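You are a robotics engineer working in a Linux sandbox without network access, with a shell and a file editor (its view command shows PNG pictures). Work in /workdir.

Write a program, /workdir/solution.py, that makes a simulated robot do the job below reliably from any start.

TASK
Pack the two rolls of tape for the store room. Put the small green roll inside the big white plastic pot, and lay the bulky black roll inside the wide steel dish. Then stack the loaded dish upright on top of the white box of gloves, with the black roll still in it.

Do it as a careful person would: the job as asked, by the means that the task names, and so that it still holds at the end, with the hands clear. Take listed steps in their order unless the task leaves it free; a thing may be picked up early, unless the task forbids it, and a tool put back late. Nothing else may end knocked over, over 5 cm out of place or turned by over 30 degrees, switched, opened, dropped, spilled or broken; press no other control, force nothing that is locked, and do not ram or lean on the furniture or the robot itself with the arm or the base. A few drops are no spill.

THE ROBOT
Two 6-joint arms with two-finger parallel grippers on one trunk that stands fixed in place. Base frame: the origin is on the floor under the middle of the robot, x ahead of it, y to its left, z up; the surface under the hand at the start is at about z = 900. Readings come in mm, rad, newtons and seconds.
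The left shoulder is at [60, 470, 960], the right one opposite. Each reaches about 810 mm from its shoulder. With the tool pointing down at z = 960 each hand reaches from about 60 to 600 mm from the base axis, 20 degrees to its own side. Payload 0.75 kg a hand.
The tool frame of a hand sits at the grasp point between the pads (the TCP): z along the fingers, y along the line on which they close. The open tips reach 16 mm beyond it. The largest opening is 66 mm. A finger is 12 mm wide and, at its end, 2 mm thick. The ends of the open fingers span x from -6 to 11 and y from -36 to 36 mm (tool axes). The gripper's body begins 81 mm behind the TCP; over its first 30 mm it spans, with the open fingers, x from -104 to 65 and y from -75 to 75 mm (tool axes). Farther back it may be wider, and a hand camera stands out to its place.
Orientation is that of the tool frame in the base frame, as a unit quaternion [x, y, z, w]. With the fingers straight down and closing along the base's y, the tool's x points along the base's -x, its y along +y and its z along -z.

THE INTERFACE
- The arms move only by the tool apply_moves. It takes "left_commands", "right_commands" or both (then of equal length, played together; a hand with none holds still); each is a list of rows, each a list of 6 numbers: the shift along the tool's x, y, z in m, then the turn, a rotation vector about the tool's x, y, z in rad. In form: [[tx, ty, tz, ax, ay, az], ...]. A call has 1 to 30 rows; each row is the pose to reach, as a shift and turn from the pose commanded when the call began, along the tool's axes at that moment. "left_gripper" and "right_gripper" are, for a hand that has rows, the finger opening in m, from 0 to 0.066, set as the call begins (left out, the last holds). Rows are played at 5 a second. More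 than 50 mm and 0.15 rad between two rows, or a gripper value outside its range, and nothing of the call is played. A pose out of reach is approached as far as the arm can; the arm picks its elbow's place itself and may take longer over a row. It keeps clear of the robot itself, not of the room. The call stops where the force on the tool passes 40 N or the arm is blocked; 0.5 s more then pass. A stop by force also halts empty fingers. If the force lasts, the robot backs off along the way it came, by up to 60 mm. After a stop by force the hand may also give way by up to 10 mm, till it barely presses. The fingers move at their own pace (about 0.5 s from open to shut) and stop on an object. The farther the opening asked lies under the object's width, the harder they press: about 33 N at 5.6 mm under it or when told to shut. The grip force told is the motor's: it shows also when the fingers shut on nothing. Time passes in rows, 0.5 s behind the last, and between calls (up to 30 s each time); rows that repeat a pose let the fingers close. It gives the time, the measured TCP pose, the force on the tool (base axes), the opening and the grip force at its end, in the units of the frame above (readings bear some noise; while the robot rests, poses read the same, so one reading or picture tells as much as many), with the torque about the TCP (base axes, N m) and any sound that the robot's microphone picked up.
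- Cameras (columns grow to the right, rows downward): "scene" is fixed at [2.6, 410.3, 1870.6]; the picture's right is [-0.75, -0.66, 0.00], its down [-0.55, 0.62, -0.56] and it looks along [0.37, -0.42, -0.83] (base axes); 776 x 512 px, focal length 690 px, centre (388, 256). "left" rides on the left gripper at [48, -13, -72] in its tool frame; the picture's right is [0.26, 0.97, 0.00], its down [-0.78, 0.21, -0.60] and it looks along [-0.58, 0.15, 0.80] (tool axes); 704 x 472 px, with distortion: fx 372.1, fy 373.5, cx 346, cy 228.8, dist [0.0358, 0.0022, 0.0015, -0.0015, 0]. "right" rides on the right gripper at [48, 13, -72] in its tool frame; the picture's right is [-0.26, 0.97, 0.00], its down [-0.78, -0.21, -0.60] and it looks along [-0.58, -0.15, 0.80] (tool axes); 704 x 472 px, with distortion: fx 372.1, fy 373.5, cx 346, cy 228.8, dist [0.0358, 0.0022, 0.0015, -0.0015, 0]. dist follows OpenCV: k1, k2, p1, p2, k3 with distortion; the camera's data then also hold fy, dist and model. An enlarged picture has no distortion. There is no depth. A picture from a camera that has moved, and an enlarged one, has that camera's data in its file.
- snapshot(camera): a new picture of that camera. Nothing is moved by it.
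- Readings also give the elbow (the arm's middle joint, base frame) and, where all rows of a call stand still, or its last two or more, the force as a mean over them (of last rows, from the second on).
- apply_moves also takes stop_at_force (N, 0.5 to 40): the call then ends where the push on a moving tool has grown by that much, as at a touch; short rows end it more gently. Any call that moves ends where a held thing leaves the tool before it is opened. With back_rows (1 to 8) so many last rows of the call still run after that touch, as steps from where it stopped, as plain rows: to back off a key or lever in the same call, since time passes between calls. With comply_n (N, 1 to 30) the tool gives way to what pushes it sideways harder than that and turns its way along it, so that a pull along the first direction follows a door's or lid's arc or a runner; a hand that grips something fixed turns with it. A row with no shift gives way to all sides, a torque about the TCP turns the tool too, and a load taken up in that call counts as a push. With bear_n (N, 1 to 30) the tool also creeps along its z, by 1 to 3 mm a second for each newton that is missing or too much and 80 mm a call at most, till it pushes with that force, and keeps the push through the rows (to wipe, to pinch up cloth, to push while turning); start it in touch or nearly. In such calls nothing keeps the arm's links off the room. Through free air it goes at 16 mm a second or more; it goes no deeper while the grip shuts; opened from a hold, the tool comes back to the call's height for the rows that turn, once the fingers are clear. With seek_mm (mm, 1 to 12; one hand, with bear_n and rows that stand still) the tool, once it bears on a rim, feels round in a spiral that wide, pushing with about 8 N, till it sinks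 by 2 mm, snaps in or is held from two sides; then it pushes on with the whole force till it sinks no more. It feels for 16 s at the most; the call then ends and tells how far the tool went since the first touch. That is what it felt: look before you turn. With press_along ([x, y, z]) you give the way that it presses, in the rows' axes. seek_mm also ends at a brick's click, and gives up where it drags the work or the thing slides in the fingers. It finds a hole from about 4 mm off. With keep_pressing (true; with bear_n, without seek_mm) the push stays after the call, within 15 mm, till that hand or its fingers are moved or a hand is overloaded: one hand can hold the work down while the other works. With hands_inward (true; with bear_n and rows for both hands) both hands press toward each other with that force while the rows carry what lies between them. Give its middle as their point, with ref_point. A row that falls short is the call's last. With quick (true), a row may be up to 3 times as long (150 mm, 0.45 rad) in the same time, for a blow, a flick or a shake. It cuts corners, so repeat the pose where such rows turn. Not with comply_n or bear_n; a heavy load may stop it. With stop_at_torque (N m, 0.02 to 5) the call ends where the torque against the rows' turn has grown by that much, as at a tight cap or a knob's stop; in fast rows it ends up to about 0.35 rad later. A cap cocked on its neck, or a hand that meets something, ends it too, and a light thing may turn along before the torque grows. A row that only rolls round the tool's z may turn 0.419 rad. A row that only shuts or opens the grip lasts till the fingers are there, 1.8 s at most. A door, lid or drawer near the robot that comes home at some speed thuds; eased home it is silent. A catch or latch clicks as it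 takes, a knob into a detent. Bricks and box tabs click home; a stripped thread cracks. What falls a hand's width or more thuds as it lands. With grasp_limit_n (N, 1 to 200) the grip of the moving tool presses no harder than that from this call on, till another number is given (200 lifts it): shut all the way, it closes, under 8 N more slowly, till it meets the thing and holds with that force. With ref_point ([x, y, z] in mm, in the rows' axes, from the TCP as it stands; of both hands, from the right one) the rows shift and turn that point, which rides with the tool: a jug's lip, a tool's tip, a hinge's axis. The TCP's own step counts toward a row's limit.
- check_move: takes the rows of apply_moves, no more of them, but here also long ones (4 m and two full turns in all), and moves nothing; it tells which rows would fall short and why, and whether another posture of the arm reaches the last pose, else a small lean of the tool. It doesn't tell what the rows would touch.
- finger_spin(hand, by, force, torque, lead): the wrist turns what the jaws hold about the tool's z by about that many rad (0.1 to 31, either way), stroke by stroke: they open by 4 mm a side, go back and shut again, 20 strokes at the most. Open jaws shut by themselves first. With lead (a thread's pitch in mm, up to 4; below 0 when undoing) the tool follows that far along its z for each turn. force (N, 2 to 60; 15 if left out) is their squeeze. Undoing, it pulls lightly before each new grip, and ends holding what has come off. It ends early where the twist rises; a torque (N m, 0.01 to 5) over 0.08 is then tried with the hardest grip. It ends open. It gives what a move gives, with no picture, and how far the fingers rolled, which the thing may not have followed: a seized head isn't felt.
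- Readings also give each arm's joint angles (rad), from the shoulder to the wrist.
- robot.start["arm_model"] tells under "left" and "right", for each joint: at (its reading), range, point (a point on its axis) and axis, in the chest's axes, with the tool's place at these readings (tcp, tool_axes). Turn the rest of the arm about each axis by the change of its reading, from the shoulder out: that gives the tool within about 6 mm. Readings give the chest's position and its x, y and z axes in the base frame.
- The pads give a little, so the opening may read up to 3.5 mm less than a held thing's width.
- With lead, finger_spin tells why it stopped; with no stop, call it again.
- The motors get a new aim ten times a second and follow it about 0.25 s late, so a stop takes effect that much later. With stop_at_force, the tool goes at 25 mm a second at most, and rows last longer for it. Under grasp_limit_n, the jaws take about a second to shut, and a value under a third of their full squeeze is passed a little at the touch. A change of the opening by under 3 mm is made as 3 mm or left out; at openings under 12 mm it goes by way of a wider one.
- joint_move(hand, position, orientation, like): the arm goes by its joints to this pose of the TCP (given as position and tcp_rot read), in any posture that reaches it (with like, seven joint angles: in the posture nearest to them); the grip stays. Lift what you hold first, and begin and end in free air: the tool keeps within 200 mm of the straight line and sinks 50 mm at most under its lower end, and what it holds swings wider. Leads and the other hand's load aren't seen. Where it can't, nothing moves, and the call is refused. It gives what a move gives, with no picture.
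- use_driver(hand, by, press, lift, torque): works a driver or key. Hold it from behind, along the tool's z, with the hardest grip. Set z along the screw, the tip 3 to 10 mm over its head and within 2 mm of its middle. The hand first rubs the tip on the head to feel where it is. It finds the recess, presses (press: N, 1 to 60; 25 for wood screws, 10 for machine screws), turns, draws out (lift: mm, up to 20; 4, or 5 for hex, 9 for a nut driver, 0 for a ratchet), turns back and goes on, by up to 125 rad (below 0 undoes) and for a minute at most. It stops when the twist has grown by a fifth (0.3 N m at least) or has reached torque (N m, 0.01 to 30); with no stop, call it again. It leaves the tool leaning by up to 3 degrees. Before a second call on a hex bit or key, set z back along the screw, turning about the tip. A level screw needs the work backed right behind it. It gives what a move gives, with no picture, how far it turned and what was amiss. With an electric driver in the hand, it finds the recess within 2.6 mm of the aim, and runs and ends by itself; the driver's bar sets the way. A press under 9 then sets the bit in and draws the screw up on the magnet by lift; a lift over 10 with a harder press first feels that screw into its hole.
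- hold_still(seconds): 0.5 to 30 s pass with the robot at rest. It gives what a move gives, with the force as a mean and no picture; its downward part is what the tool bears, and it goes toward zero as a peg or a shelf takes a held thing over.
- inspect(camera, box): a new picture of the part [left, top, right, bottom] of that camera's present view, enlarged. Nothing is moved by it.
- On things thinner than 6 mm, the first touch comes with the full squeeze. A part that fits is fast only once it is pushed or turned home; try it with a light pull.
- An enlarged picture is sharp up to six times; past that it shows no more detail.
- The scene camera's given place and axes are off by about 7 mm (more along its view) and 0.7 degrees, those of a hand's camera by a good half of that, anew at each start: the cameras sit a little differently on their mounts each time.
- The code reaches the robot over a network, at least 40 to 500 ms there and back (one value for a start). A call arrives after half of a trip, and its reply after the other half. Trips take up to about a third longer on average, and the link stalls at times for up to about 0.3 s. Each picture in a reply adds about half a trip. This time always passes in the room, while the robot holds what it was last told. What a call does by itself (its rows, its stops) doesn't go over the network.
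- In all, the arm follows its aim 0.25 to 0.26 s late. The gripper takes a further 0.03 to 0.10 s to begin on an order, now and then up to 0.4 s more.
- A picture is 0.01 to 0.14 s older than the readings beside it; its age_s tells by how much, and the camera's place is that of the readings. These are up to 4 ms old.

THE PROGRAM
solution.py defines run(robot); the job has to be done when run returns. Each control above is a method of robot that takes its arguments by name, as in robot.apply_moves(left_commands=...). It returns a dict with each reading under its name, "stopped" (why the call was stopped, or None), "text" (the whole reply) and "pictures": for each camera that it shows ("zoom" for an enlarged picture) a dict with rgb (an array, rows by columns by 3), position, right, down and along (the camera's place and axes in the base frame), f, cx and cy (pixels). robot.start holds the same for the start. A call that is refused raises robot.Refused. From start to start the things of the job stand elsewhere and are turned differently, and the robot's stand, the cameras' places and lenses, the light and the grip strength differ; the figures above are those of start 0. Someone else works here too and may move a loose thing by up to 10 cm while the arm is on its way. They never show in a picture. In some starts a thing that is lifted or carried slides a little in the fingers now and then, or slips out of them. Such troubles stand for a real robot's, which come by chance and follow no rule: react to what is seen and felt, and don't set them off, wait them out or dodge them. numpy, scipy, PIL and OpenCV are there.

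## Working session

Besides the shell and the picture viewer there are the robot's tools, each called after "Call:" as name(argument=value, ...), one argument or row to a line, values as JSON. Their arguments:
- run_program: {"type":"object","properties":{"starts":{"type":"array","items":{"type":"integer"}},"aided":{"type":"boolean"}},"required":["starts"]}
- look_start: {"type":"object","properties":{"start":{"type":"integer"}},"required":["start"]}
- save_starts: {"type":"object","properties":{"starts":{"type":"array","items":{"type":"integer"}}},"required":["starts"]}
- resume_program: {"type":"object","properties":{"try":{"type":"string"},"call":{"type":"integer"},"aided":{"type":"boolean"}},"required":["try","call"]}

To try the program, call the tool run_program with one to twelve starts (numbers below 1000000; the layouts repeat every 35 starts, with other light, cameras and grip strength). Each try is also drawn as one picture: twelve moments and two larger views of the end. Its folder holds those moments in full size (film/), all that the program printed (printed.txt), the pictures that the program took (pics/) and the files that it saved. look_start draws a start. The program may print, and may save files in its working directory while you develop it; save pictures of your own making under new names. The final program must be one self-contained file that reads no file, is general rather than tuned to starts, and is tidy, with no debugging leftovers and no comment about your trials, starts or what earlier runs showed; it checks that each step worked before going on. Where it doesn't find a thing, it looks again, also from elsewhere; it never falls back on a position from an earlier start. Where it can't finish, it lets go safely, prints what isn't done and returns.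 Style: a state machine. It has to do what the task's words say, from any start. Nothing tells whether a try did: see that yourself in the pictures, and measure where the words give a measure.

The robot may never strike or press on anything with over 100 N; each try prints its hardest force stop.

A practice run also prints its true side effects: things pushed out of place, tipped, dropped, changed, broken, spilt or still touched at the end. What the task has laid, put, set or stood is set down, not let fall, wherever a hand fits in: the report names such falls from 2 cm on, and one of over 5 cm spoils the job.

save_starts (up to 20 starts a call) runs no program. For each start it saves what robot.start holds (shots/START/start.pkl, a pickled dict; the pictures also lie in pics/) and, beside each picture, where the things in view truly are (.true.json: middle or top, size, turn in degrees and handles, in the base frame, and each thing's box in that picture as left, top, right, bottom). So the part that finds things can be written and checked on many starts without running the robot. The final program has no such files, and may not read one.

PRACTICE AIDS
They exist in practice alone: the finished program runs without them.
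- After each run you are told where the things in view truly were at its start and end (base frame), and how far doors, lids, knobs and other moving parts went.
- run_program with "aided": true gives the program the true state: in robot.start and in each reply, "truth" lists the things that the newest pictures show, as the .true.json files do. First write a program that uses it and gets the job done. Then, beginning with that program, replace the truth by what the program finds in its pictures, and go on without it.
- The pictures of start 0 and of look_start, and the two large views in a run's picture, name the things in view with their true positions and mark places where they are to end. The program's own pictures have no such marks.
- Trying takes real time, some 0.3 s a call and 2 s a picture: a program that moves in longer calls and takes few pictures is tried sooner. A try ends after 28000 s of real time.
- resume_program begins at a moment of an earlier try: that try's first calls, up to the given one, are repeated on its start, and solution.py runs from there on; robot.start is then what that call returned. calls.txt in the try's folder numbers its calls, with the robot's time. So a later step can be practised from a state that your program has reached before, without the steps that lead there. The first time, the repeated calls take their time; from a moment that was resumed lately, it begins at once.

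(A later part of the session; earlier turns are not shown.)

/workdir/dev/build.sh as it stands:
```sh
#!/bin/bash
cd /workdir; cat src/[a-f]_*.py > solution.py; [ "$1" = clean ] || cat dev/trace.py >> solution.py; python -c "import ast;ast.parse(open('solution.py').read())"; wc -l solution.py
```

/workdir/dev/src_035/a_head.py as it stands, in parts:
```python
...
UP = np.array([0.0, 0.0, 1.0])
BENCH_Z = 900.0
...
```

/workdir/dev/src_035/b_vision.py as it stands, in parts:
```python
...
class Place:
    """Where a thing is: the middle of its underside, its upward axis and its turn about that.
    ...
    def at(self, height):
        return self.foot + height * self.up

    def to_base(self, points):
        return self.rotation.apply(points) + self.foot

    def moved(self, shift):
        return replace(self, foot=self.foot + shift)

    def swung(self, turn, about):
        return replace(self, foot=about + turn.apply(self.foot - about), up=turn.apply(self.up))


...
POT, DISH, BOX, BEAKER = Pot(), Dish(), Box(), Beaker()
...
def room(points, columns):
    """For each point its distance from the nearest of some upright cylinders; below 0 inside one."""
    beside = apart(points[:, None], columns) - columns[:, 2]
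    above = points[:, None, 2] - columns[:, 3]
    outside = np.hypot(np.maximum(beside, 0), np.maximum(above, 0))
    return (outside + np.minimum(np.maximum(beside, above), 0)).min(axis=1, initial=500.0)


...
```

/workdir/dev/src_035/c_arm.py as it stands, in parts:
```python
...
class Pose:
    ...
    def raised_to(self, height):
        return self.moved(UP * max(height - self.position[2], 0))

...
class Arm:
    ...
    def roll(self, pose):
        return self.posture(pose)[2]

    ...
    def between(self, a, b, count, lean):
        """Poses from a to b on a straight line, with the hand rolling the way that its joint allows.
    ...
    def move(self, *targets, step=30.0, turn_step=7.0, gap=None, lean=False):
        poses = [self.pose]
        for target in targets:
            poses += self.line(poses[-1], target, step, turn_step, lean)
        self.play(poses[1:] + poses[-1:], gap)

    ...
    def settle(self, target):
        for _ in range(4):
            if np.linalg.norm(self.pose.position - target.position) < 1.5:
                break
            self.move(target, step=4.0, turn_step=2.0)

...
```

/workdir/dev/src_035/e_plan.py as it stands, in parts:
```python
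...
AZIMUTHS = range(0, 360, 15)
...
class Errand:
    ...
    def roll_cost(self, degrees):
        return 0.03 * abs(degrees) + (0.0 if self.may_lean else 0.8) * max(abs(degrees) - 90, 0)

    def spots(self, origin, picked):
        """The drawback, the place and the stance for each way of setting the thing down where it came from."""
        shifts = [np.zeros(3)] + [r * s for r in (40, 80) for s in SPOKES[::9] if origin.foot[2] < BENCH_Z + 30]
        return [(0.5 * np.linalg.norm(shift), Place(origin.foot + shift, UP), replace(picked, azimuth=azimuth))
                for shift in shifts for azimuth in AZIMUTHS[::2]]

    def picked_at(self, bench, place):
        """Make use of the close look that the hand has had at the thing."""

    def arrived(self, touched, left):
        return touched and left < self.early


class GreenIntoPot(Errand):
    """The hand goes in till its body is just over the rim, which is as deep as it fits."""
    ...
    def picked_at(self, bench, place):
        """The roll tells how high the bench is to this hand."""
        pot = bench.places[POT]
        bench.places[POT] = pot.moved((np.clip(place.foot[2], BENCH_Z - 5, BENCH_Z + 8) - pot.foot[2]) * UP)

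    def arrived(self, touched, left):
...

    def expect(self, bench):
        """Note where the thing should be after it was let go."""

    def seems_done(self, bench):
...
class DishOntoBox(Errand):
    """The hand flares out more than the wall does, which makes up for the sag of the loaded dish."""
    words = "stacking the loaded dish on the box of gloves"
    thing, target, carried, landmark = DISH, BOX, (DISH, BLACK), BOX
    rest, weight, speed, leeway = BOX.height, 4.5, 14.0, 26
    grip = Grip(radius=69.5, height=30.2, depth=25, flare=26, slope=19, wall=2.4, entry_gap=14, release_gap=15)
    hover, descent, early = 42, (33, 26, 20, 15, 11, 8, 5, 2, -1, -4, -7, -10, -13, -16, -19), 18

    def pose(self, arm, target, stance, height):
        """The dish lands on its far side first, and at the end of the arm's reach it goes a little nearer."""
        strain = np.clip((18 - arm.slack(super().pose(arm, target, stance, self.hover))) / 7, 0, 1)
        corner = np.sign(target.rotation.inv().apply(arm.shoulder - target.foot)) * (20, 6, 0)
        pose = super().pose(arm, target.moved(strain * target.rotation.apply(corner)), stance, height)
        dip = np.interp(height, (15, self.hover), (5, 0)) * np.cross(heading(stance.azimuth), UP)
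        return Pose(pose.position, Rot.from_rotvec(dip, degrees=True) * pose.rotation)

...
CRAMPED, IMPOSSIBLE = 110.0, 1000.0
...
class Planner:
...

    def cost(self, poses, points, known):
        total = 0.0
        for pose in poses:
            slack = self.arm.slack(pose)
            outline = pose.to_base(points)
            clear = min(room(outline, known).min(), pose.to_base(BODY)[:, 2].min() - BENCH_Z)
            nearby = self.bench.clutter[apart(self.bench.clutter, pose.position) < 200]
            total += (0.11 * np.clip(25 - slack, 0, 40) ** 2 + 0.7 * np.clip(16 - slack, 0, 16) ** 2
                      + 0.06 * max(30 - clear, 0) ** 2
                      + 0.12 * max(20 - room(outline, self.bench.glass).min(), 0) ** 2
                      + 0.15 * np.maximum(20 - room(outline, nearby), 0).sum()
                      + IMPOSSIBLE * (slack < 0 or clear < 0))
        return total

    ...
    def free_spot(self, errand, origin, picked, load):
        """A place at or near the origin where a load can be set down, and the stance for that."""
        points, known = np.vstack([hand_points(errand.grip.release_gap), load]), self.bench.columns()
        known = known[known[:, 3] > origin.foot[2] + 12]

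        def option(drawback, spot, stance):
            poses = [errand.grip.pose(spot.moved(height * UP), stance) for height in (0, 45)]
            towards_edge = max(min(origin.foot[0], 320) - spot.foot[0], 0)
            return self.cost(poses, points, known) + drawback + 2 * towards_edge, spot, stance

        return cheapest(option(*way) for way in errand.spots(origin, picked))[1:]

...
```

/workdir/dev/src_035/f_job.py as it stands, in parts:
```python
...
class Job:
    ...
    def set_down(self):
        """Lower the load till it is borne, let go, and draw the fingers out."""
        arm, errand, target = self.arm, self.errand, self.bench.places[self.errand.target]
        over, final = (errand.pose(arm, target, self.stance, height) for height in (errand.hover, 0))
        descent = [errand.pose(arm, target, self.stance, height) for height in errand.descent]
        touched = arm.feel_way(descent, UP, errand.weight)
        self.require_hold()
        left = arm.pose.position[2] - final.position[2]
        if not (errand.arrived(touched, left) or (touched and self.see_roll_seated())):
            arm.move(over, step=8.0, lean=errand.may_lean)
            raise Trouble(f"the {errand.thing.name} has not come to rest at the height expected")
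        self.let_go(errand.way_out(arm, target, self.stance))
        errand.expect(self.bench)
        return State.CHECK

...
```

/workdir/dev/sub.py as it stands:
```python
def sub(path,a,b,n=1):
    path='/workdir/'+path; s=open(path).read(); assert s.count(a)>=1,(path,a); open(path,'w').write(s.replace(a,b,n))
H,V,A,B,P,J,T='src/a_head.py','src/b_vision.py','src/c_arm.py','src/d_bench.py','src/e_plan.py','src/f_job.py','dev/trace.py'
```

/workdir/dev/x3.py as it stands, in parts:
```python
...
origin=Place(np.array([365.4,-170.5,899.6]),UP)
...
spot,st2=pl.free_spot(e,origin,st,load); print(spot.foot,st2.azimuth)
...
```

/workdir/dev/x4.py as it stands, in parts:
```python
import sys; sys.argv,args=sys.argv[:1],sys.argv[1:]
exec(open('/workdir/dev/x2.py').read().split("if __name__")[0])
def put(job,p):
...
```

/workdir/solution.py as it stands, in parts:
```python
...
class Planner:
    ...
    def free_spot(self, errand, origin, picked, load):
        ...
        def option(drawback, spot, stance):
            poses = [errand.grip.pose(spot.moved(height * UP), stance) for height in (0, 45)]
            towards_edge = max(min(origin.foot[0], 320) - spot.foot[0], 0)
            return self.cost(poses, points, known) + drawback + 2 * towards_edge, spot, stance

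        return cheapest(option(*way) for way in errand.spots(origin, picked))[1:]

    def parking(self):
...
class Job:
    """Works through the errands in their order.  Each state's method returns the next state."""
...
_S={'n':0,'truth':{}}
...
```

View /workdir/view/a.png

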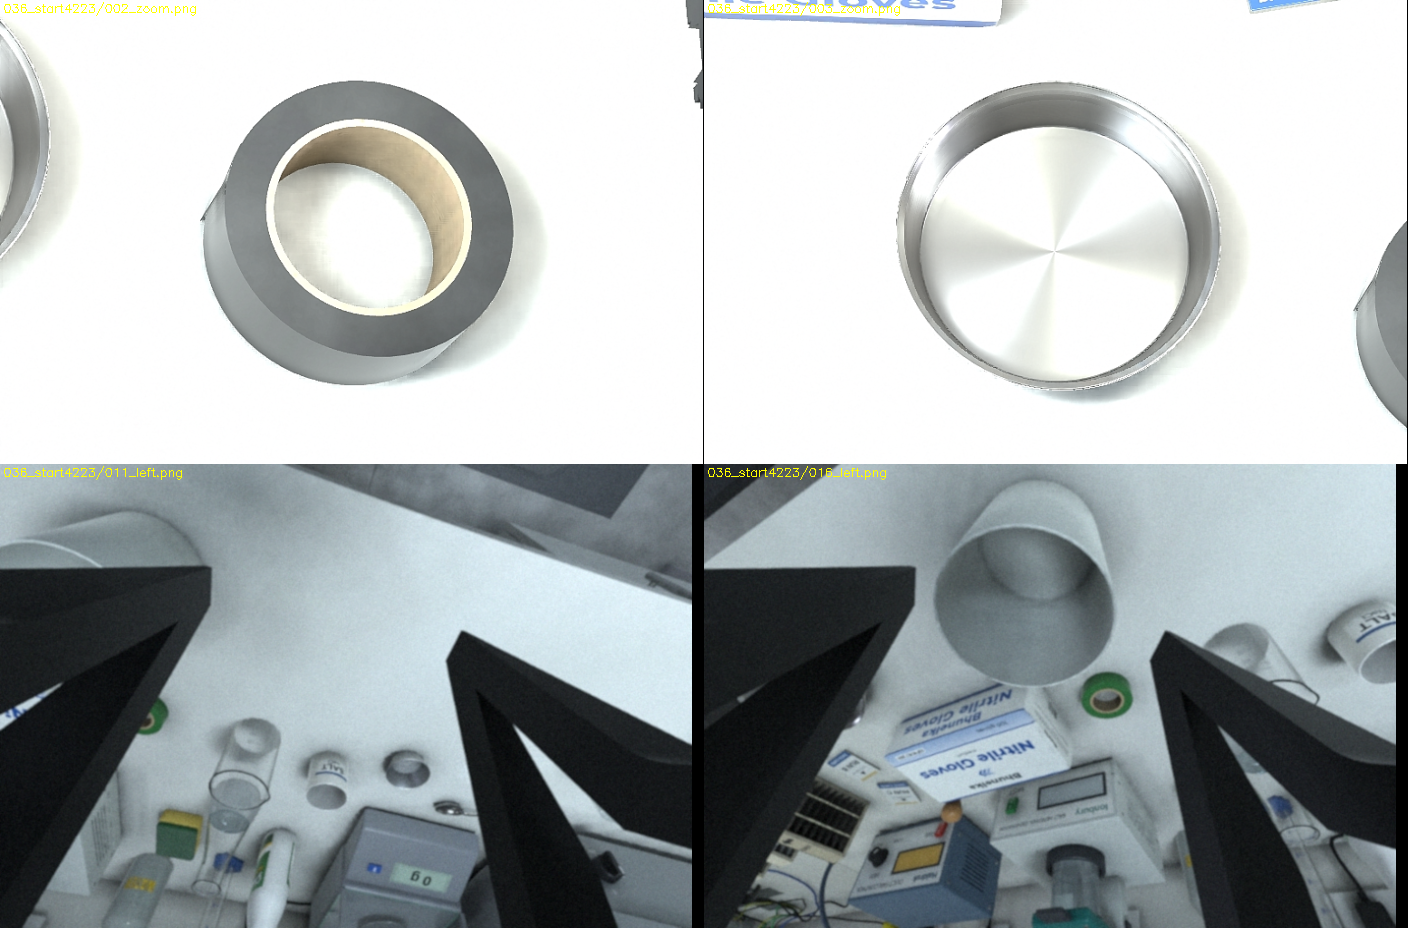

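```bash
cd /workdir && python - <<'E'
import sys; sys.path.insert(0,'/workdir/dev')
from sub import *
sub(V,'''    def swung(self, turn, about):
        return replace(self, foot=about''','''    def standing_at(self, height):
        return self.moved((height - self.foot[2]) * UP)

    def swung(self, turn, about):
        return replace(self, foot=about''')
sub(P,'''        pot = bench.places[POT]
        bench.places[POT] = pot.moved((np.clip(place.foot[2], BENCH_Z - 5, BENCH_Z + 8) - pot.foot[2]) * UP)
''','''        bench.places[POT] = bench.places[POT].standing_at(np.clip(place.foot[2], BENCH_Z - 5, BENCH_Z + 8))
''')
sub(P,'''(33, 26, 20, 15, 11, 8, 5, 2, -1, -4, -7, -10, -13, -16, -19), 18
''','''(33, 26, 20, 15, 11, 8, 5, 2, -1, -4, -7, -10, -13, -16, -19, -22), 21
''')
sub(P,'''    def expect(self, bench):
        bench.places[DISH] = Place(bench.places[BOX].at(BOX.height), UP)
''','''    def picked_at(self, bench, place):
        """A picture tells the height of the box only roughly, but it stands on the bench."""
        box = bench.places[BOX]
        bench.places[BOX] = box.standing_at(np.clip(box.foot[2], BENCH_Z - 4, BENCH_Z + 4))

    def expect(self, bench):
        bench.places[DISH] = Place(bench.places[BOX].at(BOX.height), UP)
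''')
sub(P,'''        return [(0.5 * np.linalg.norm(shift), Place(origin.foot + shift, UP), replace(picked, azimuth=azimuth))
                for shift in shifts for azimuth in AZIMUTHS[::2]]
''','''        stances = [replace(picked, azimuth=picked.azimuth + turn) for turn in AZIMUTHS[::2]]
        return [(0.5 * np.linalg.norm(shift), Place(origin.foot + shift, UP), stance)
                for shift in shifts for stance in stances]
''')
sub(P,'''    def cost(self, poses, points, known):
        total = 0.0
        for pose in poses:
            slack = self.arm.slack(pose)
            outline = pose.to_base(points)
''','''    def strain(self, pose):
        slack = self.arm.slack(pose)
        return 0.11 * np.clip(25 - slack, 0, 40) ** 2 + 0.7 * np.clip(16 - slack, 0, 16) ** 2 + IMPOSSIBLE * (slack < 0)

    def cost(self, poses, points, known):
        total = 0.0
        for pose in poses:
            outline = pose.to_base(points)
''')
sub(P,'''            total += (0.11 * np.clip(25 - slack, 0, 40) ** 2 + 0.7 * np.clip(16 - slack, 0, 16) ** 2
                      + 0.06 * max(30 - clear, 0) ** 2
''','''            total += (self.strain(pose) + 0.06 * max(30 - clear, 0) ** 2 + IMPOSSIBLE * (clear < 0)
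''')
sub(P,'''                      + 0.15 * np.maximum(20 - room(outline, nearby), 0).sum()
                      + IMPOSSIBLE * (slack < 0 or clear < 0))
''','''                      + 0.15 * np.maximum(20 - room(outline, nearby), 0).sum())
''')
sub(P,'''            towards_edge = max(min(origin.foot[0], 320) - spot.foot[0], 0)
            return self.cost(poses, points, known) + drawback + 2 * towards_edge, spot, stance
''','''            way = [] if errand.may_lean else self.arm.between(here, poses[1].raised_to(here.position[2]), 8, lean=False)
            drawback += 0.3 * sum(map(self.strain, way)) + errand.roll_cost(self.arm.roll(poses[0]) - self.arm.roll(here))
            towards_edge = max(min(origin.foot[0], 320) - spot.foot[0], 0)
            return self.cost(poses, points, known) + drawback + 2 * towards_edge, spot, stance
''')
sub(P,'''        known = known[known[:, 3] > origin.foot[2] + 12]
''','''        known, here = known[known[:, 3] > origin.foot[2] + 12], self.arm.pose
''')
sub(J,'''            arm.move(over, step=8.0, lean=errand.may_lean)
''','''            arm.move(over, step=8.0, lean=errand.may_lean)
            arm.settle(over)
''')
E
awk 'length>120{print FILENAME": "FNR}' src/*.py; export OMP_NUM_THREADS=1 OPENBLAS_NUM_THREADS=1; python dev/x3.py | tail -22;  time python dev/x4.py 3
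```

```text
src/e_plan.py: 393
[ 476.  -66. 1006.]
[ 365. -170.  900.] 195
[ 456.  -80. 1002.] 32.132628246441996 5.727026967936922 35.35063318891569
[437. -94. 999.] 40.76668703584446 3.613421463533541 41.775091611666745
[ 417. -109.  996.] 49.355046650021414 1.502918311702615 48.72501988496965
[ 397. -123.  993.] 57.889934854770274 -0.6045723555904488 1056.1983909441142
[ 378. -137.  989.] 66.36177997531969 -2.7091406434778946 1064.1932728980892
[ 358. -151.  986.] 68.59632760967736 -4.753062923038328 1072.4665229519596
[ 338. -165.  983.] 62.68745801720389 12.670410686839674 18.018879945768035
[ 318. -179.  980.] 57.64034547353585 33.94695041543305 0.0
[ 299. -193.  976.] 53.52323437401213 53.799125610253554 0.0
[array([ 476.,  -66., 1036.]), array([ 387., -130., 1036.]), array([ 299., -193., 1036.]), array([ 299., -193.,  976.])]
0 105 go slack<8: 0 <0: 0 none 0 clear<10: 1 | back slack<8: 0 <0: 0 none 0 clear<10 0| time 0.7 0.5
1 105 go slack<8: 0 <0: 0 none 0 clear<10: 0 | back slack<8: 0 <0: 0 none 0 clear<10 0| time 0.1 0.6
2 105 go slack<8: 1 <0: 0 none 0 clear<10: 3 | back slack<8: 0 <0: 0 none 0 clear<10 6| time 0.5 0.9
[]
real	7m2.933s
user	13m5.955s
sys	0m1.160s
```

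```bash
cd /workdir && python - <<'E'
import sys; sys.path.insert(0,'/workdir/dev')
from sub import *
sub(P,'''            poses = [errand.grip.pose(spot.moved(height * UP), stance) for height in (0, 45)]
            way = [] if errand.may_lean else self.arm.between(here, poses[1].raised_to(here.position[2]), 8, lean=False)
            drawback += 0.3 * sum(map(self.strain, way)) + errand.roll_cost(self.arm.roll(poses[0]) - self.arm.roll(here))
            towards_edge = max(min(origin.foot[0], 320) - spot.foot[0], 0)
            return self.cost(poses, points, known) + drawback + 2 * towards_edge, spot, stance
''','''            low, high = (errand.grip.pose(spot.moved(height * UP), stance) for height in (0, 45))
            way = [] if errand.may_lean else self.arm.between(here, high.raised_to(here.position[2]), 8, lean=False)
            effort = 0.3 * sum(map(self.strain, way)) + errand.roll_cost(self.arm.roll(low) - self.arm.roll(here))
            towards_edge = max(min(origin.foot[0], 320) - spot.foot[0], 0)
            return self.cost([low, high], points, known) + effort + drawback + 2 * towards_edge, spot, stance
''')
E
awk 'length>120{print FILENAME": "FNR}' src/*.py
cat > dev/inj_early.py <<'E'


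_inj=set()
def _arr(cls):
    f=cls.arrived
    def g(self,touched,left):
        if self not in _inj:
            _inj.add(self); _S['deny']=True; print('   INJECT early'); return False
        return f(self,touched,left)
    cls.arrived=g
_arr(Errand); _arr(GreenIntoPot)
_osr=Job.see_roll_seated
Job.see_roll_seated=lambda s:False if _S.pop('deny',False) else _osr(s)
E
dev/build.sh; cat dev/inj_early.py >> solution.py
```

```text
2072 solution.py
```

Call:
run_program(
  starts=[4223,26,10,19,8,16],
  aided=true,
)

```text
start 4223: the program ran to its end; ended at 979 s after 555 calls; force stops 0; side effects: none; picture: runs/043_start4223/film.png
truly, at the start (base frame, mm): insulating tape middle [549.0, 147.0, 909.0], turned 35.0 degrees; waste water pot middle [353.0, 157.0, 965.0], turned -55.0 degrees; duct tape middle [332.0, -366.0, 924.0], turned 169.0 degrees; parts dish top [362.0, -165.0, 914.0], turned 42.0 degrees; steel parts dish middle [362.0, -165.0, 921.0], turned 42.0 degrees; box of nitrile gloves middle [540.0, -30.0, 933.0], turned -90.0 degrees; absolute filter middle [545.0, -460.0, 950.0], turned -86.0 degrees; weighing dish middle [530.0, 515.0, 912.0], turned -90.0 degrees; coarse filter middle [565.0, -555.0, 950.0], turned -99.0 degrees; clogged filter middle [570.0, -370.0, 950.0], turned -77.0 degrees; salt pot middle [570.0, 410.0, 930.0], turned -90.0 degrees; beaker middle [550.0, 300.0, 947.0], turned -90.0 degrees; spare jar middle [430.0, 750.0, 939.0], turned -90.0 degrees; memory card middle [530.0, -280.0, 902.0], turned -78.0 degrees; stirring spoon middle [590.0, 660.0, 907.0], turned -83.0 degrees
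truly, at the end (base frame, mm): insulating tape middle [341.0, 164.0, 913.0], turned 13.0 degrees; waste water pot middle [351.0, 155.0, 965.0], turned -51.0 degrees; duct tape middle [543.0, -39.0, 1004.0], turned -163.0 degrees; parts dish top [540.0, -38.0, 980.0], turned 29.0 degrees; steel parts dish middle [540.0, -38.0, 987.0], turned 29.0 degrees; box of nitrile gloves middle [540.0, -30.0, 933.0], turned -90.0 degrees; absolute filter middle [545.0, -460.0, 950.0], turned -86.0 degrees; weighing dish middle [530.0, 515.0, 912.0], turned -90.0 degrees; coarse filter middle [565.0, -555.0, 950.0], turned -99.0 degrees; salt pot middle [570.0, 410.0, 930.0], turned -90.0 degrees; clogged filter middle [570.0, -370.0, 950.0], turned -77.0 degrees; beaker middle [550.0, 300.0, 947.0], turned -90.0 degrees; memory card middle [530.0, -280.0, 902.0], turned -78.0 degrees
truly, parts that move: generator switch turns from -12 (shut) to 12 (open) degrees: -12 at the start, -12 to -12 on the way, -12 at the end; generator head turns from 0 (shut) to 100 (open) degrees: -0 at the start, -0 to -0 on the way, -0 at the end; top drawer slides from 0 (shut) to 475 (open) mm: 0 at the start, 0 to 0 on the way, 0 at the end; fan switch turns from -12 (shut) to 12 (open) degrees: -12 at the start, -12 to -12 on the way, -12 at the end; fan speed dial turns from -120 (shut) to 120 (open) degrees: -120 at the start, -120 to -120 on the way, -120 at the end; second drawer slides from 0 (shut) to 475 (open) mm: 0 at the start, 0 to 0 on the way, 0 at the end
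While putting the green roll inside the pot: the green roll has not come to rest at the height expected.
While putting the green roll inside the pot: the green roll is no longer under the hand.
While laying the black roll inside the dish: the black roll has not come to rest at the height expected.
While stacking the loaded dish on the box of gloves: the dish has not come to rest at the height expected.
All done.

start 26: the program ran to its end; ended at 637 s after 440 calls; force stops 0; side effects: none; picture: runs/043_start26/film.png
truly, at the start (base frame, mm): insulating tape middle [399.0, 147.0, 909.0], turned 138.0 degrees; waste water pot middle [385.0, 20.0, 965.0], turned 4.0 degrees; duct tape middle [379.0, -448.0, 924.0], turned 53.0 degrees; parts dish top [313.0, -179.0, 914.0], turned 133.0 degrees; steel parts dish middle [313.0, -179.0, 921.0], turned 133.0 degrees; box of nitrile gloves middle [552.0, -18.0, 933.0], turned -75.0 degrees; spare jar middle [430.0, 650.0, 939.0], turned -90.0 degrees; weighing dish middle [530.0, 415.0, 912.0], turned -90.0 degrees; salt pot middle [570.0, 310.0, 930.0], turned -90.0 degrees; stirring spoon middle [590.0, 560.0, 907.0], turned -83.0 degrees; ink pad middle [350.0, 800.0, 908.0], turned -90.0 degrees; beaker middle [550.0, 200.0, 947.0], turned -90.0 degrees; memory card middle [530.0, -380.0, 902.0], turned -78.0 degrees
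truly, at the end (base frame, mm): insulating tape middle [395.0, 14.0, 913.0], turned -163.0 degrees; waste water pot middle [376.0, 22.0, 965.0], turned 6.0 degrees; duct tape middle [553.0, -26.0, 1004.0], turned 76.0 degrees; parts dish top [553.0, -30.0, 980.0], turned 129.0 degrees; steel parts dish middle [553.0, -30.0, 987.0], turned 129.0 degrees; box of nitrile gloves middle [551.0, -20.0, 933.0], turned -75.0 degrees; absolute filter middle [545.0, -560.0, 950.0], turned -86.0 degrees; clogged filter middle [570.0, -470.0, 950.0], turned -77.0 degrees; memory card middle [530.0, -380.0, 902.0], turned -78.0 degrees; weighing dish middle [530.0, 415.0, 912.0], turned -90.0 degrees; coarse filter middle [565.0, -655.0, 950.0], turned -99.0 degrees; stirring spoon middle [590.0, 560.0, 907.0], turned -83.0 degrees; salt pot middle [570.0, 310.0, 930.0], turned -90.0 degrees; memory card middle [620.0, -365.0, 902.0], turned -107.0 degrees; top drawer middle [477.0, -350.0, 777.0], slid to 0.0 (shut 0.0, open 475.0); fan speed dial middle [698.0, -462.0, 962.0], turned to -120.0 degrees (shut -120.0, open 120.0)
truly, parts that move: generator switch turns from -12 (shut) to 12 (open) degrees: -12 at the start, -12 to -12 on the way, -12 at the end; generator head turns from 0 (shut) to 100 (open) degrees: -0 at the start, -0 to -0 on the way, -0 at the end; lab balance tare button slides from 0 (shut) to 2 (open) mm: -0 at the start, -0 to -0 on the way, -0 at the end; top drawer slides from 0 (shut) to 475 (open) mm: 0 at the start, 0 to 0 on the way, 0 at the end; fan speed dial turns from -120 (shut) to 120 (open) degrees: -120 at the start, -120 to -120 on the way, -120 at the end; fan switch turns from -12 (shut) to 12 (open) degrees: -12 at the start, -12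 to -12 on the way, -12 at the end; second drawer slides from 0 (shut) to 475 (open) mm: 0 at the start, 0 to 0 on the way, 0 at the end; lab oven heat dial turns from 0 (shut) to 270 (open) degrees: 0 at the start, 0 to 0 on the way, 0 at the end
While putting the green roll inside the pot: the green roll has not come to rest at the height expected.
While laying the black roll inside the dish: the black roll has not come to rest at the height expected.
While stacking the loaded dish on the box of gloves: the dish has not come to rest at the height expected.
All done.

start 10: the program ran to its end; ended at 604 s after 429 calls; force stops 0; side effects: none; picture: runs/043_start10/film.png
truly, at the start (base frame, mm): insulating tape middle [586.0, 192.0, 909.0], turned -44.0 degrees; waste water pot middle [312.0, 84.0, 965.0], turned -107.0 degrees; duct tape middle [359.0, -366.0, 924.0], turned -62.0 degrees; parts dish top [333.0, -105.0, 914.0], turned -167.0 degrees; steel parts dish middle [333.0, -105.0, 921.0], turned -167.0 degrees; box of nitrile gloves middle [532.0, 17.0, 933.0], turned 88.0 degrees; absolute filter middle [545.0, -460.0, 950.0], turned -86.0 degrees; weighing dish middle [530.0, 515.0, 912.0], turned -90.0 degrees; coarse filter middle [565.0, -555.0, 950.0], turned -99.0 degrees; clogged filter middle [570.0, -370.0, 950.0], turned -77.0 degrees; salt pot middle [570.0, 410.0, 930.0], turned -90.0 degrees; beaker middle [550.0, 300.0, 947.0], turned -90.0 degrees; spare jar middle [430.0, 750.0, 939.0], turned -90.0 degrees; memory card middle [530.0, -280.0, 902.0], turned -78.0 degrees; stirring spoon middle [590.0, 660.0, 907.0], turned -83.0 degrees
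truly, at the end (base frame, mm): insulating tape middle [322.0, 96.0, 913.0], turned -52.0 degrees; waste water pot middle [310.0, 85.0, 965.0], turned -107.0 degrees; duct tape middle [528.0, 0.0, 1004.0], turned -44.0 degrees; parts dish top [523.0, 3.0, 980.0], turned -171.0 degrees; steel parts dish middle [523.0, 3.0, 987.0], turned -171.0 degrees; box of nitrile gloves middle [533.0, 17.0, 933.0], turned 88.0 degrees; absolute filter middle [545.0, -460.0, 950.0], turned -86.0 degrees; weighing dish middle [530.0, 515.0, 912.0], turned -90.0 degrees; coarse filter middle [565.0, -555.0, 950.0], turned -99.0 degrees; clogged filter middle [570.0, -370.0, 950.0], turned -77.0 degrees; salt pot middle [570.0, 410.0, 930.0], turned -90.0 degrees; beaker middle [543.0, 308.0, 947.0], turned -92.0 degrees; spare jar middle [430.0, 750.0, 939.0], turned -90.0 degrees; memory card middle [530.0, -280.0, 902.0], turned -78.0 degrees; stirring spoon middle [590.0, 660.0, 907.0], turned -83.0 degrees
truly, parts that move: cleaner spray trigger turns from 0 (shut) to 20 (open) degrees: -0 at the start, -0 to -0 on the way, -0 at the end; lab balance tare button slides from 0 (shut) to 2 (open) mm: -0 at the start, -0 to -0 on the way, -0 at the end; generator head turns from 0 (shut) to 100 (open) degrees: -0 at the start, -0 to -0 on the way, -0 at the end; generator switch turns from -12 (shut) to 12 (open) degrees: -12 at the start, -12 to -12 on the way, -12 at the end; top drawer slides from 0 (shut) to 475 (open) mm: 0 at the start, 0 to 0 on the way, 0 at the end; fan speed dial turns from -120 (shut) to 120 (open) degrees: -120 at the start, -120 to -120 on the way, -120 at the end; fan switch turns from -12 (shut) to 12 (open) degrees: -12 at the start, -12 to -12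 on the way, -12 at the end; second drawer slides from 0 (shut) to 475 (open) mm: 0 at the start, 0 to 0 on the way, 0 at the end
While putting the green roll inside the pot: the green roll is no longer under the hand.
While putting the green roll inside the pot: the green roll has not come to rest at the height expected.
While laying the black roll inside the dish: the black roll has not come to rest at the height expected.
While stacking the loaded dish on the box of gloves: the dish has not come to rest at the height expected.
All done.

start 19: the program ran to its end; ended at 553 s after 399 calls; force stops 0; side effects: none; picture: runs/043_start19/film.png
truly, at the start (base frame, mm): insulating tape middle [411.0, 249.0, 909.0], turned 148.0 degrees; waste water pot middle [355.0, 111.0, 965.0], turned 95.0 degrees; duct tape middle [319.0, -296.0, 924.0], turned -78.0 degrees; parts dish top [337.0, -90.0, 914.0], turned -84.0 degrees; steel parts dish middle [337.0, -90.0, 921.0], turned -84.0 degrees; box of nitrile gloves middle [540.0, -30.0, 933.0], turned -90.0 degrees; absolute filter middle [545.0, -460.0, 950.0], turned -86.0 degrees; weighing dish middle [530.0, 515.0, 912.0], turned -90.0 degrees; coarse filter middle [565.0, -555.0, 950.0], turned -99.0 degrees; clogged filter middle [570.0, -370.0, 950.0], turned -77.0 degrees; salt pot middle [570.0, 410.0, 930.0], turned -90.0 degrees; beaker middle [550.0, 300.0, 947.0], turned -90.0 degrees; spare jar middle [430.0, 750.0, 939.0], turned -90.0 degrees; memory card middle [530.0, -280.0, 902.0], turned -78.0 degrees; stirring spoon middle [590.0, 660.0, 907.0], turned -83.0 degrees
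truly, at the end (base frame, mm): insulating tape middle [358.0, 96.0, 913.0], turned -154.0 degrees; waste water pot middle [355.0, 111.0, 965.0], turned 95.0 degrees; duct tape middle [535.0, -31.0, 1004.0], turned -89.0 degrees; parts dish top [533.0, -34.0, 980.0], turned -98.0 degrees; steel parts dish middle [533.0, -34.0, 987.0], turned -98.0 degrees; box of nitrile gloves middle [541.0, -30.0, 933.0], turned -90.0 degrees; absolute filter middle [545.0, -460.0, 950.0], turned -86.0 degrees; coarse filter middle [565.0, -555.0, 950.0], turned -99.0 degrees; clogged filter middle [570.0, -370.0, 950.0], turned -77.0 degrees; memory card middle [530.0, -280.0, 902.0], turned -78.0 degrees
truly, parts that move: lab oven heat dial turns from 0 (shut) to 270 (open) degrees: 0 at the start, 0 to 0 on the way, 0 at the end; cleaner spray trigger turns from 0 (shut) to 20 (open) degrees: -0 at the start, -0 to -0 on the way, -0 at the end; lab balance tare button slides from 0 (shut) to 2 (open) mm: -0 at the start, -0 to -0 on the way, -0 at the end; generator switch turns from -12 (shut) to 12 (open) degrees: -12 at the start, -12 to -12 on the way, -12 at the end; top drawer slides from 0 (shut) to 475 (open) mm: 0 at the start, 0 to 0 on the way, 0 at the end; fan switch turns from -12 (shut) to 12 (open) degrees: -12 at the start, -12 to -12 on the way, -12 at the end; fan speed dial turns from -120 (shut) to 120 (open) degrees: -120 at the start, -120 to -120 on the way, -120 at the end; second drawer slides from 0 (shut) to 475 (open) mm: 0 at the start, 0 to 0 on the way, 0 at the end
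While putting the green roll inside the pot: the green roll has not come to rest at the height expected.
While laying the black roll inside the dish: the black roll has not come to rest at the height expected.
While stacking the loaded dish on the box of gloves: the dish has not come to rest at the height expected.
While stacking the loaded dish on the box of gloves: a finger has met the top of the dish.
All done.

start 8: the program ran to its end; ended at 634 s after 453 calls; force stops 0; side effects: none; picture: runs/043_start8/film.png
truly, at the start (base frame, mm): insulating tape middle [613.0, 255.0, 909.0], turned 115.0 degrees; waste water pot middle [391.0, 271.0, 965.0], turned 44.0 degrees; duct tape middle [377.0, -301.0, 924.0], turned -14.0 degrees; parts dish top [416.0, 56.0, 914.0], turned 176.0 degrees; steel parts dish middle [416.0, 56.0, 921.0], turned 176.0 degrees; box of nitrile gloves middle [640.0, 70.0, 933.0], turned -90.0 degrees; absolute filter middle [645.0, -360.0, 950.0], turned -86.0 degrees; beaker middle [650.0, 400.0, 947.0], turned -90.0 degrees; coarse filter middle [665.0, -455.0, 950.0], turned -99.0 degrees; weighing dish middle [630.0, 615.0, 912.0], turned -90.0 degrees; salt pot middle [670.0, 510.0, 930.0], turned -90.0 degrees
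truly, at the end (base frame, mm): insulating tape middle [384.0, 281.0, 913.0], turned 92.0 degrees; waste water pot middle [395.0, 280.0, 965.0], turned 42.0 degrees; duct tape middle [626.0, 85.0, 1004.0], turned 1.0 degrees; parts dish top [627.0, 90.0, 980.0], turned 165.0 degrees; steel parts dish middle [627.0, 90.0, 987.0], turned 165.0 degrees; box of nitrile gloves middle [638.0, 71.0, 933.0], turned -90.0 degrees; absolute filter middle [645.0, -360.0, 950.0], turned -86.0 degrees; coarse filter middle [665.0, -455.0, 950.0], turned -99.0 degrees
truly, parts that move: generator switch turns from -12 (shut) to 12 (open) degrees: -12 at the start, -12 to -12 on the way, -12 at the end; generator head turns from 0 (shut) to 100 (open) degrees: -0 at the start, -0 to -0 on the way, -0 at the end; cleaner spray trigger turns from 0 (shut) to 20 (open) degrees: -0 at the start, -0 to -0 on the way, -0 at the end; top drawer slides from 0 (shut) to 475 (open) mm: 0 at the start, 0 to 0 on the way, 0 at the end; second drawer slides from 0 (shut) to 475 (open) mm: 0 at the start, 0 to 0 on the way, 0 at the end; fan switch turns from -12 (shut) to 12 (open) degrees: -12 at the start, -12 to -12 on the way, -12 at the end; fan speed dial turns from -120 (shut) to 120 (open) degrees: -120 at the start, -120 to -120 on the way, -120 at the end
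While putting the green roll inside the pot: the green roll is no longer under the hand.
While putting the green roll inside the pot: the green roll has not come to rest at the height expected.
While laying the black roll inside the dish: the black roll has not come to rest at the height expected.
While stacking the loaded dish on the box of gloves: the dish has not come to rest at the height expected.
All done.

start 16: the program ran to its end; ended at 546 s after 407 calls; force stops 0; side effects: none; picture: runs/043_start16/film.png
truly, at the start (base frame, mm): insulating tape middle [464.0, 148.0, 909.0], turned -167.0 degrees; waste water pot middle [334.0, 199.0, 965.0], turned 114.0 degrees; duct tape middle [352.0, -282.0, 924.0], turned -91.0 degrees; parts dish top [361.0, -22.0, 914.0], turned -134.0 degrees; steel parts dish middle [361.0, -22.0, 921.0], turned -134.0 degrees; box of nitrile gloves middle [590.0, 20.0, 933.0], turned -90.0 degrees; absolute filter middle [595.0, -410.0, 950.0], turned -86.0 degrees; coarse filter middle [615.0, -505.0, 950.0], turned -99.0 degrees; weighing dish middle [580.0, 565.0, 912.0], turned -90.0 degrees; beaker middle [600.0, 350.0, 947.0], turned -90.0 degrees; salt pot middle [620.0, 460.0, 930.0], turned -90.0 degrees; clogged filter middle [620.0, -320.0, 950.0], turned -77.0 degrees; spare jar middle [480.0, 800.0, 939.0], turned -90.0 degrees; memory card middle [580.0, -230.0, 902.0], turned -78.0 degrees
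truly, at the end (base frame, mm): waste water pot middle [334.0, 199.0, 965.0], turned 114.0 degrees; duct tape middle [580.0, 27.0, 1004.0], turned -92.0 degrees; steel parts dish middle [580.0, 30.0, 987.0], turned -165.0 degrees; box of nitrile gloves middle [588.0, 20.0, 933.0], turned -90.0 degrees; weighing dish middle [580.0, 565.0, 912.0], turned -90.0 degrees; beaker middle [600.0, 350.0, 947.0], turned -90.0 degrees; salt pot middle [620.0, 460.0, 930.0], turned -90.0 degrees; coarse filter middle [615.0, -505.0, 950.0], turned -99.0 degrees; spare jar middle [480.0, 800.0, 939.0], turned -90.0 degrees
truly, parts that move: generator switch turns from -12 (shut) to 12 (open) degrees: -12 at the start, -12 to -12 on the way, -12 at the end; cleaner spray trigger turns from 0 (shut) to 20 (open) degrees: -0 at the start, -0 to -0 on the way, -0 at the end; generator head turns from 0 (shut) to 100 (open) degrees: -0 at the start, -0 to -0 on the way, -0 at the end; top drawer slides from 0 (shut) to 475 (open) mm: 0 at the start, 0 to 0 on the way, 0 at the end; fan speed dial turns from -120 (shut) to 120 (open) degrees: -120 at the start, -120 to -120 on the way, -120 at the end; second drawer slides from 0 (shut) to 475 (open) mm: 0 at the start, 0 to 0 on the way, 0 at the end; fan switch turns from -12 (shut) to 12 (open) degrees: -12 at the start, -12 to -12 on the way, -12 at the end
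While putting the green roll inside the pot: the green roll has not come to rest at the height expected.
While laying the black roll inside the dish: the black roll has not come to rest at the height expected.
While stacking the loaded dish on the box of gloves: the dish has not come to rest at the height expected.
All done.
```

```bash
cd /workdir && awk '/black roll (left|right)/{exit} {print}' runs/043_start10/trace.txt | cut -c1-210; echo ======; grep -n -B22 -A14 "finger has met" runs/043_start19/trace.txt | cut -c1-210
```

```text
[0] t0 SURVEY green roll left 
   scene black roll [ 378.9 -371.5  900. ] tilt0.0 q0.94 o0.94 s1.00  TRUE [359.0, -366.0] z900.0 t0
   scene dish [ 352.4 -110.3  900. ] tilt0.0 q0.88 o0.88 s1.00  TRUE [333.0, -105.0] z900.0 t0
   [4] zoom box of gloves [552.4  11.9 900. ] tilt0.0 q0.69 o0.69 s1.00
   scene box of gloves [552.4  11.9 900. ] tilt0.0 q0.69 o0.69 s1.00  TRUE [532.0, 17.0] z900.0 t0
   scene pot [329.2  78.6 900. ] tilt0.0 q0.85 o0.85 s1.00  TRUE [312.0, 84.0] z900.0 t0
   scene green roll [605.  187.1 900. ] tilt0.0 q0.97 o0.97 s1.00  TRUE [586.0, 192.0] z900.0 t0
   glass [[568.7 294.9  37.  995. ]] [550.0, 300.0, 947.0]
[7] t0 PREVIEW green roll left 
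   [10] hand green roll [584.  201.  888.8] tilt2.8 q0.96 o0.96 s1.00 near [605.  187.1 900. ]  TRUE [586.0, 192.0] z900.0 t0
   shift [-17.7   4.7   0. ]
[12] t25 PICK green roll left 
   plan 84 Stance(azimuth=225, side=1, pitch=24)
   [14] hand green roll [587.7 192.  892.3] tilt0.1 q0.98 o0.98 s1.00 near [587.3 191.9 891.7]  TRUE [586.0, 192.0] z900.0 t0
   plan 82 Stance(azimuth=225, side=1, pitch=24)
   [19] hand green roll None near [588.1 191.9 892.4]  TRUE [642.0, 170.0] z900.0 t0
While putting the green roll inside the pot: the green roll is no longer under the hand.
[19] t45 RECOVER green roll left 
   gap 66.0 grip 0 [567.3 180.5 956.8]
[22] t51 SURVEY green roll left 
   scene green roll [643.9 170.4 900. ] tilt0.0 q0.98 o0.98 s1.00  TRUE [642.0, 170.0] z900.0 t0
   glass [[551.  299.7  37.  995. ]] [550.0, 300.0, 947.0]
[26] t58 PREVIEW green roll left 
   [28] hand green roll [643.8 168.1 890.3] tilt0.1 q0.98 o0.98 s1.00 near [643.9 170.4 900. ]  TRUE [642.0, 170.0] z900.0 t0
   shift [-18.2   2.3   0. ]
[30] t74 PICK green roll left 
   plan 203 Stance(azimuth=75, side=-1, pitch=36)
   [33] hand green roll [648.9 173.2 895. ] tilt1.5 q0.96 o0.96 s1.00 near [643.4 168.  890.2]  TRUE [642.0, 170.0] z900.0 t0
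   plan 177 Stance(azimuth=225, side=-1, pitch=-36)
   [38] hand green roll [642.9 166.4 894. ] tilt0.8 q0.98 o0.98 s0.89 near [644.5 170.9 893. ]  TRUE [642.0, 170.0] z900.0 t0
   [44] last green roll [643.  167.  894.2] tilt0.1 q0.97 o0.97 s0.86 d [-0.5  0.1 -0.1]
   feel False 932:0.6/3 923:7.6/5 923:1.5/2 916:1.1/6 xy [0.7 0.3]
   gap 16.0 grip 32 [625.1 151.8 917.2]
   hold gap 16.0 [624.  152.3 943.1]  TRUE [639.0, 171.0] z926.0 t1  TRUE [312.0, 84.0] z900.0 t0
[52] t118 CARRY green roll left Stance(azimuth=225, side=-1, pitch=-36)
   glance [ 0. 25.  0.]
   hold gap 15.0 [ 305.3   99.  1098.5]  TRUE [322.0, 98.0] z1067.0 t20  TRUE [312.0, 84.0] z900.0 t0
[57] t127 AIM green roll left 
   [58] confirm pot [319.5  89.3 897. ] tilt0.1 q0.60 o0.60 s0.20 aim [311.1  80.9 895. ] 28  TRUE [312.0, 84.0] z900.0 t0
   hold gap 15.0 [ 305.4   93.  1097.8]  TRUE [323.0, 92.0] z1066.0 t20  TRUE [312.0, 84.0] z900.0 t0
[64] t134 SET_DOWN green roll left Stance(azimuth=180, side=-1, pitch=0)
   feel True 1068:3.4/-6 1058:-0.5/-10 1048:3.4/6 1038:-2.4/-5 1016:0.4/-4 996:3.0/6 980:-1.5/6 970:0.9/6 964:-0.1/6 960:-0.2/8 956:2.7/16 956:2.5/16 xy [2.9 0.1]
   hold gap 14.8 [313.5  85.8 958. ]  TRUE [330.0, 88.0] z921.0 t29  TRUE [313.0, 84.0] z900.0 t1
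   INJECT early
While putting the green roll inside the pot: the green roll has not come to rest at the height expected.
[82] t159 RECOVER green roll left 
[83] t161 PUT_BACK green roll left 
   hold gap 14.5 [594.8 180.8 968.3]  TRUE [607.0, 202.0] z944.0 t9  TRUE [310.0, 85.0] z900.0 t0
   feel True 946:-0.2/-1 942:1.4/-2 938:3.4/6 934:-1.0/5 930:0.6/1 926:1.5/4 922:4.1/7 918:7.2/13 918:5.2/15 xy [ 1.5 -1.5]
   gap 21.2 grip 0 [599.4 176.2 915.7]
[96] t182 SURVEY green roll left 
   scene green roll [605.7 195.9 900. ] tilt0.0 q0.98 o0.98 s1.00  TRUE [605.0, 198.0] z900.0 t0
   glass [[545.6 302.2  37.  995. ]] [545.0, 305.0, 947.0]
[100] t188 PREVIEW green roll left 
   [102] hand green roll [611.3 198.7 893.6] tilt0.3 q0.99 o0.99 s1.00 near [605.7 195.9 900. ]  TRUE [605.0, 198.0] z900.0 t0
   shift [-13.4   5.4   0. ]
[104] t199 PICK green roll left 
   plan 151 Stance(azimuth=240, side=-1, pitch=-36)
   [106] hand green roll [610.4 198.7 892.6] tilt0.2 q0.97 o0.97 s1.00 near [610.4 199.  892.8]  TRUE [605.0, 198.0] z900.0 t0
   plan 155 Stance(azimuth=240, side=-1, pitch=-36)
   [110] hand green roll [606.5 196.4 895.9] tilt0.3 q0.99 o0.99 s0.85 near [609.9 198.6 892.2]  TRUE [605.0, 198.0] z900.0 t0
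   [116] last green roll [606.4 195.9 895.6] tilt0.1 q0.97 o0.97 s0.87 d [-0.5 -0.2 -0.3]
   feel False 934:8.1/5 925:2.8/4 925:1.9/3 918:0.5/5 xy [-0.2 -0.8]
   gap 16.5 grip 33 [591.5 175.2 918. ]
   hold gap 16.0 [593.5 176.4 955.6]  TRUE [603.0, 198.0] z937.0 t2  TRUE [310.0, 85.0] z900.0 t0
[124] t228 CARRY green roll left Stance(azimuth=240, side=-1, pitch=-36)
   glance [-25.   43.3  30. ]
   hold gap 13.5 [ 290.9  112.9 1127.2]  TRUE [299.0, 124.0] z1102.0 t4  TRUE [310.0, 85.0] z900.0 t0
[129] t236 AIM green roll left 
   [130] confirm pot [321.5  86.7 897.1] tilt0.2 q0.83 o0.83 s0.27 aim [315.8  84.  895.6] 28  TRUE [310.0, 85.0] z900.0 t0
   hold gap 13.5 [ 308.8   86.  1094.8]  TRUE [317.0, 98.0] z1069.0 t4  TRUE [310.0, 85.0] z900.0 t0
[134] t241 SET_DOWN green roll left Stance(azimuth=225, side=-1, pitch=0)
   feel False 1068:0.9/-10 1058:-1.2/-10 1048:0.7/7 1038:-0.2/-9 1016:5.0/6 996:-3.7/-4 980:0.2/5 970:1.2/5 964:-1.2/5 960:2.0/5 956:2.8/3 xy [ 0.3 -0.2]
   hold gap 13.5 [317.5  77.6 958.9]  TRUE [324.0, 93.0] z926.0 t20  TRUE [310.0, 85.0] z900.0 t0
   gap 21.5 grip 0 [317.9  77.7 958.8]
[148] t263 CHECK green roll left 
[151] t265 SURVEY green roll left 
   glass [[548.1 307.8  37.  995. ]] [543.0, 308.0, 947.0]
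======
155-While stacking the loaded dish on the box of gloves: the dish has not come to rest at the height expected.
156-[285] t400 RECOVER dish right 
157-[286] t402 PUT_BACK dish right 
158-   hold gap 2.6 [ 278.6 -113.7  982.8]  TRUE [346.0, -89.0] z945.0 t6  TRUE [540.0, -30.0] z900.0 t0
159-   feel True 961:11.9/1(944,t5) 957:-0.3/-4(926,t4) 953:0.6/2(923,t4) 949:1.5/3(920,t4) 945:-0.4/4(914,t4) 941:0.0/3(910,t4) 937:0.1/4(906,t4) 933:1.0/5(903,t4) 929:3.6/9(904,t5) 929:2.9/3(904,t6) 925:6.4/1
160-   gap 15.4 grip 0 [ 273.2 -112.7  931.4]
161-[312] t428 SURVEY dish right 
162-   scene black roll [339.2 -99.5 900. ] tilt0.0 q0.79 o0.79 s1.00  TRUE [334.0, -89.0] z914.0 t0
163-   scene dish [334.8 -92.  900. ] tilt0.0 q0.94 o0.94 s0.58  TRUE [335.0, -90.0] z900.0 t0
164-   glass [[553.6 294.   37.  995. ]] [550.0, 300.0, 947.0]
165-[317] t434 PREVIEW dish right 
166-   [320] hand box of gloves [546.4 -28.8 898.1] tilt2.1 q0.92 o0.92 s0.85 near [538.7 -32.1 896. ]  TRUE [540.0, -30.0] z900.0 t0
167-   shift [4. 5. 0.]
168-[321] t446 PICK dish right 
169-   plan 9 Stance(azimuth=210, side=-1, pitch=24)
170-   [324] hand black roll [329.6 -91.9 910.8] tilt1.3 q0.99 o0.99 s1.00 near [334.  -88.3 914. ]  TRUE [334.0, -89.0] z914.0 t0
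171-   [324] confirm dish [330.3 -93.5 896.6] tilt1.4 q0.90 o0.90 s0.62 aim [329.3 -92.  896.8] 8  TRUE [335.0, -90.0] z900.0 t0
172-   plan 10 Stance(azimuth=210, side=-1, pitch=24)
173-   [328] hand black roll [334.6 -91.9 911.9] tilt0.7 q1.00 o1.00 s0.68 near [333.7 -90.8 911.9]  TRUE [334.0, -89.0] z914.0 t0
174-   [328] confirm dish [335.9 -92.7 898. ] tilt0.8 q0.86 o0.86 s0.35 aim [335.4 -93.4 897.9] 4  TRUE [335.0, -90.0] z900.0 t0
175-   [333] last black roll [335.6 -91.8 912.6] tilt0.1 q1.00 o1.00 s0.70 d [ 0.1 -0.  -0.3]
176-   feel True 957:6.4/6 949:8.5/17 xy [1.1 2.5]
177:While stacking the loaded dish on the box of gloves: a finger has met the top of the dish.
178-[335] t469 RECOVER dish right 
179-   gap 20.3 grip 0 [ 274.  -131.6  958.8]
180-[338] t476 SURVEY dish right 
181-   glass [[553.9 296.2  37.  995. ]] [550.0, 300.0, 947.0]
182-[341] t481 PREVIEW dish right 
183-   [344] hand box of gloves [546.1 -28.6 898. ] tilt2.2 q0.91 o0.91 s0.84 near [538.9 -29.9 896.3]  TRUE [540.0, -30.0] z900.0 t0
184-   shift [3.7 5.2 0. ]
185-[345] t491 PICK dish right 
186-   plan 9 Stance(azimuth=255, side=1, pitch=24)
187-   [347] hand black roll [333.4 -88.2 912.8] tilt1.5 q1.00 o1.00 s1.00 near [333.7 -88.1 914. ]  TRUE [336.0, -88.0] z914.0 t0
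188-   [347] confirm dish [331.1 -89.7 898.2] tilt1.4 q0.69 o0.69 s0.46 aim [333.1 -88.1 898.8] 8  TRUE [335.0, -90.0] z900.0 t0
189-   plan 10 Stance(azimuth=255, side=1, pitch=24)
190-   [351] hand black roll [338.9 -90.5 911.2] tilt0.3 q0.99 o0.99 s0.78 near [338.2 -89.2 911.7]  TRUE [336.0, -88.0] z914.0 t0
191-   [351] confirm dish [337.8 -92.4 897.7] tilt0.4 q0.95 o0.95 s0.46 aim [337.  -92.1 897.2] 4  TRUE [335.0, -90.0] z900.0 t0
```

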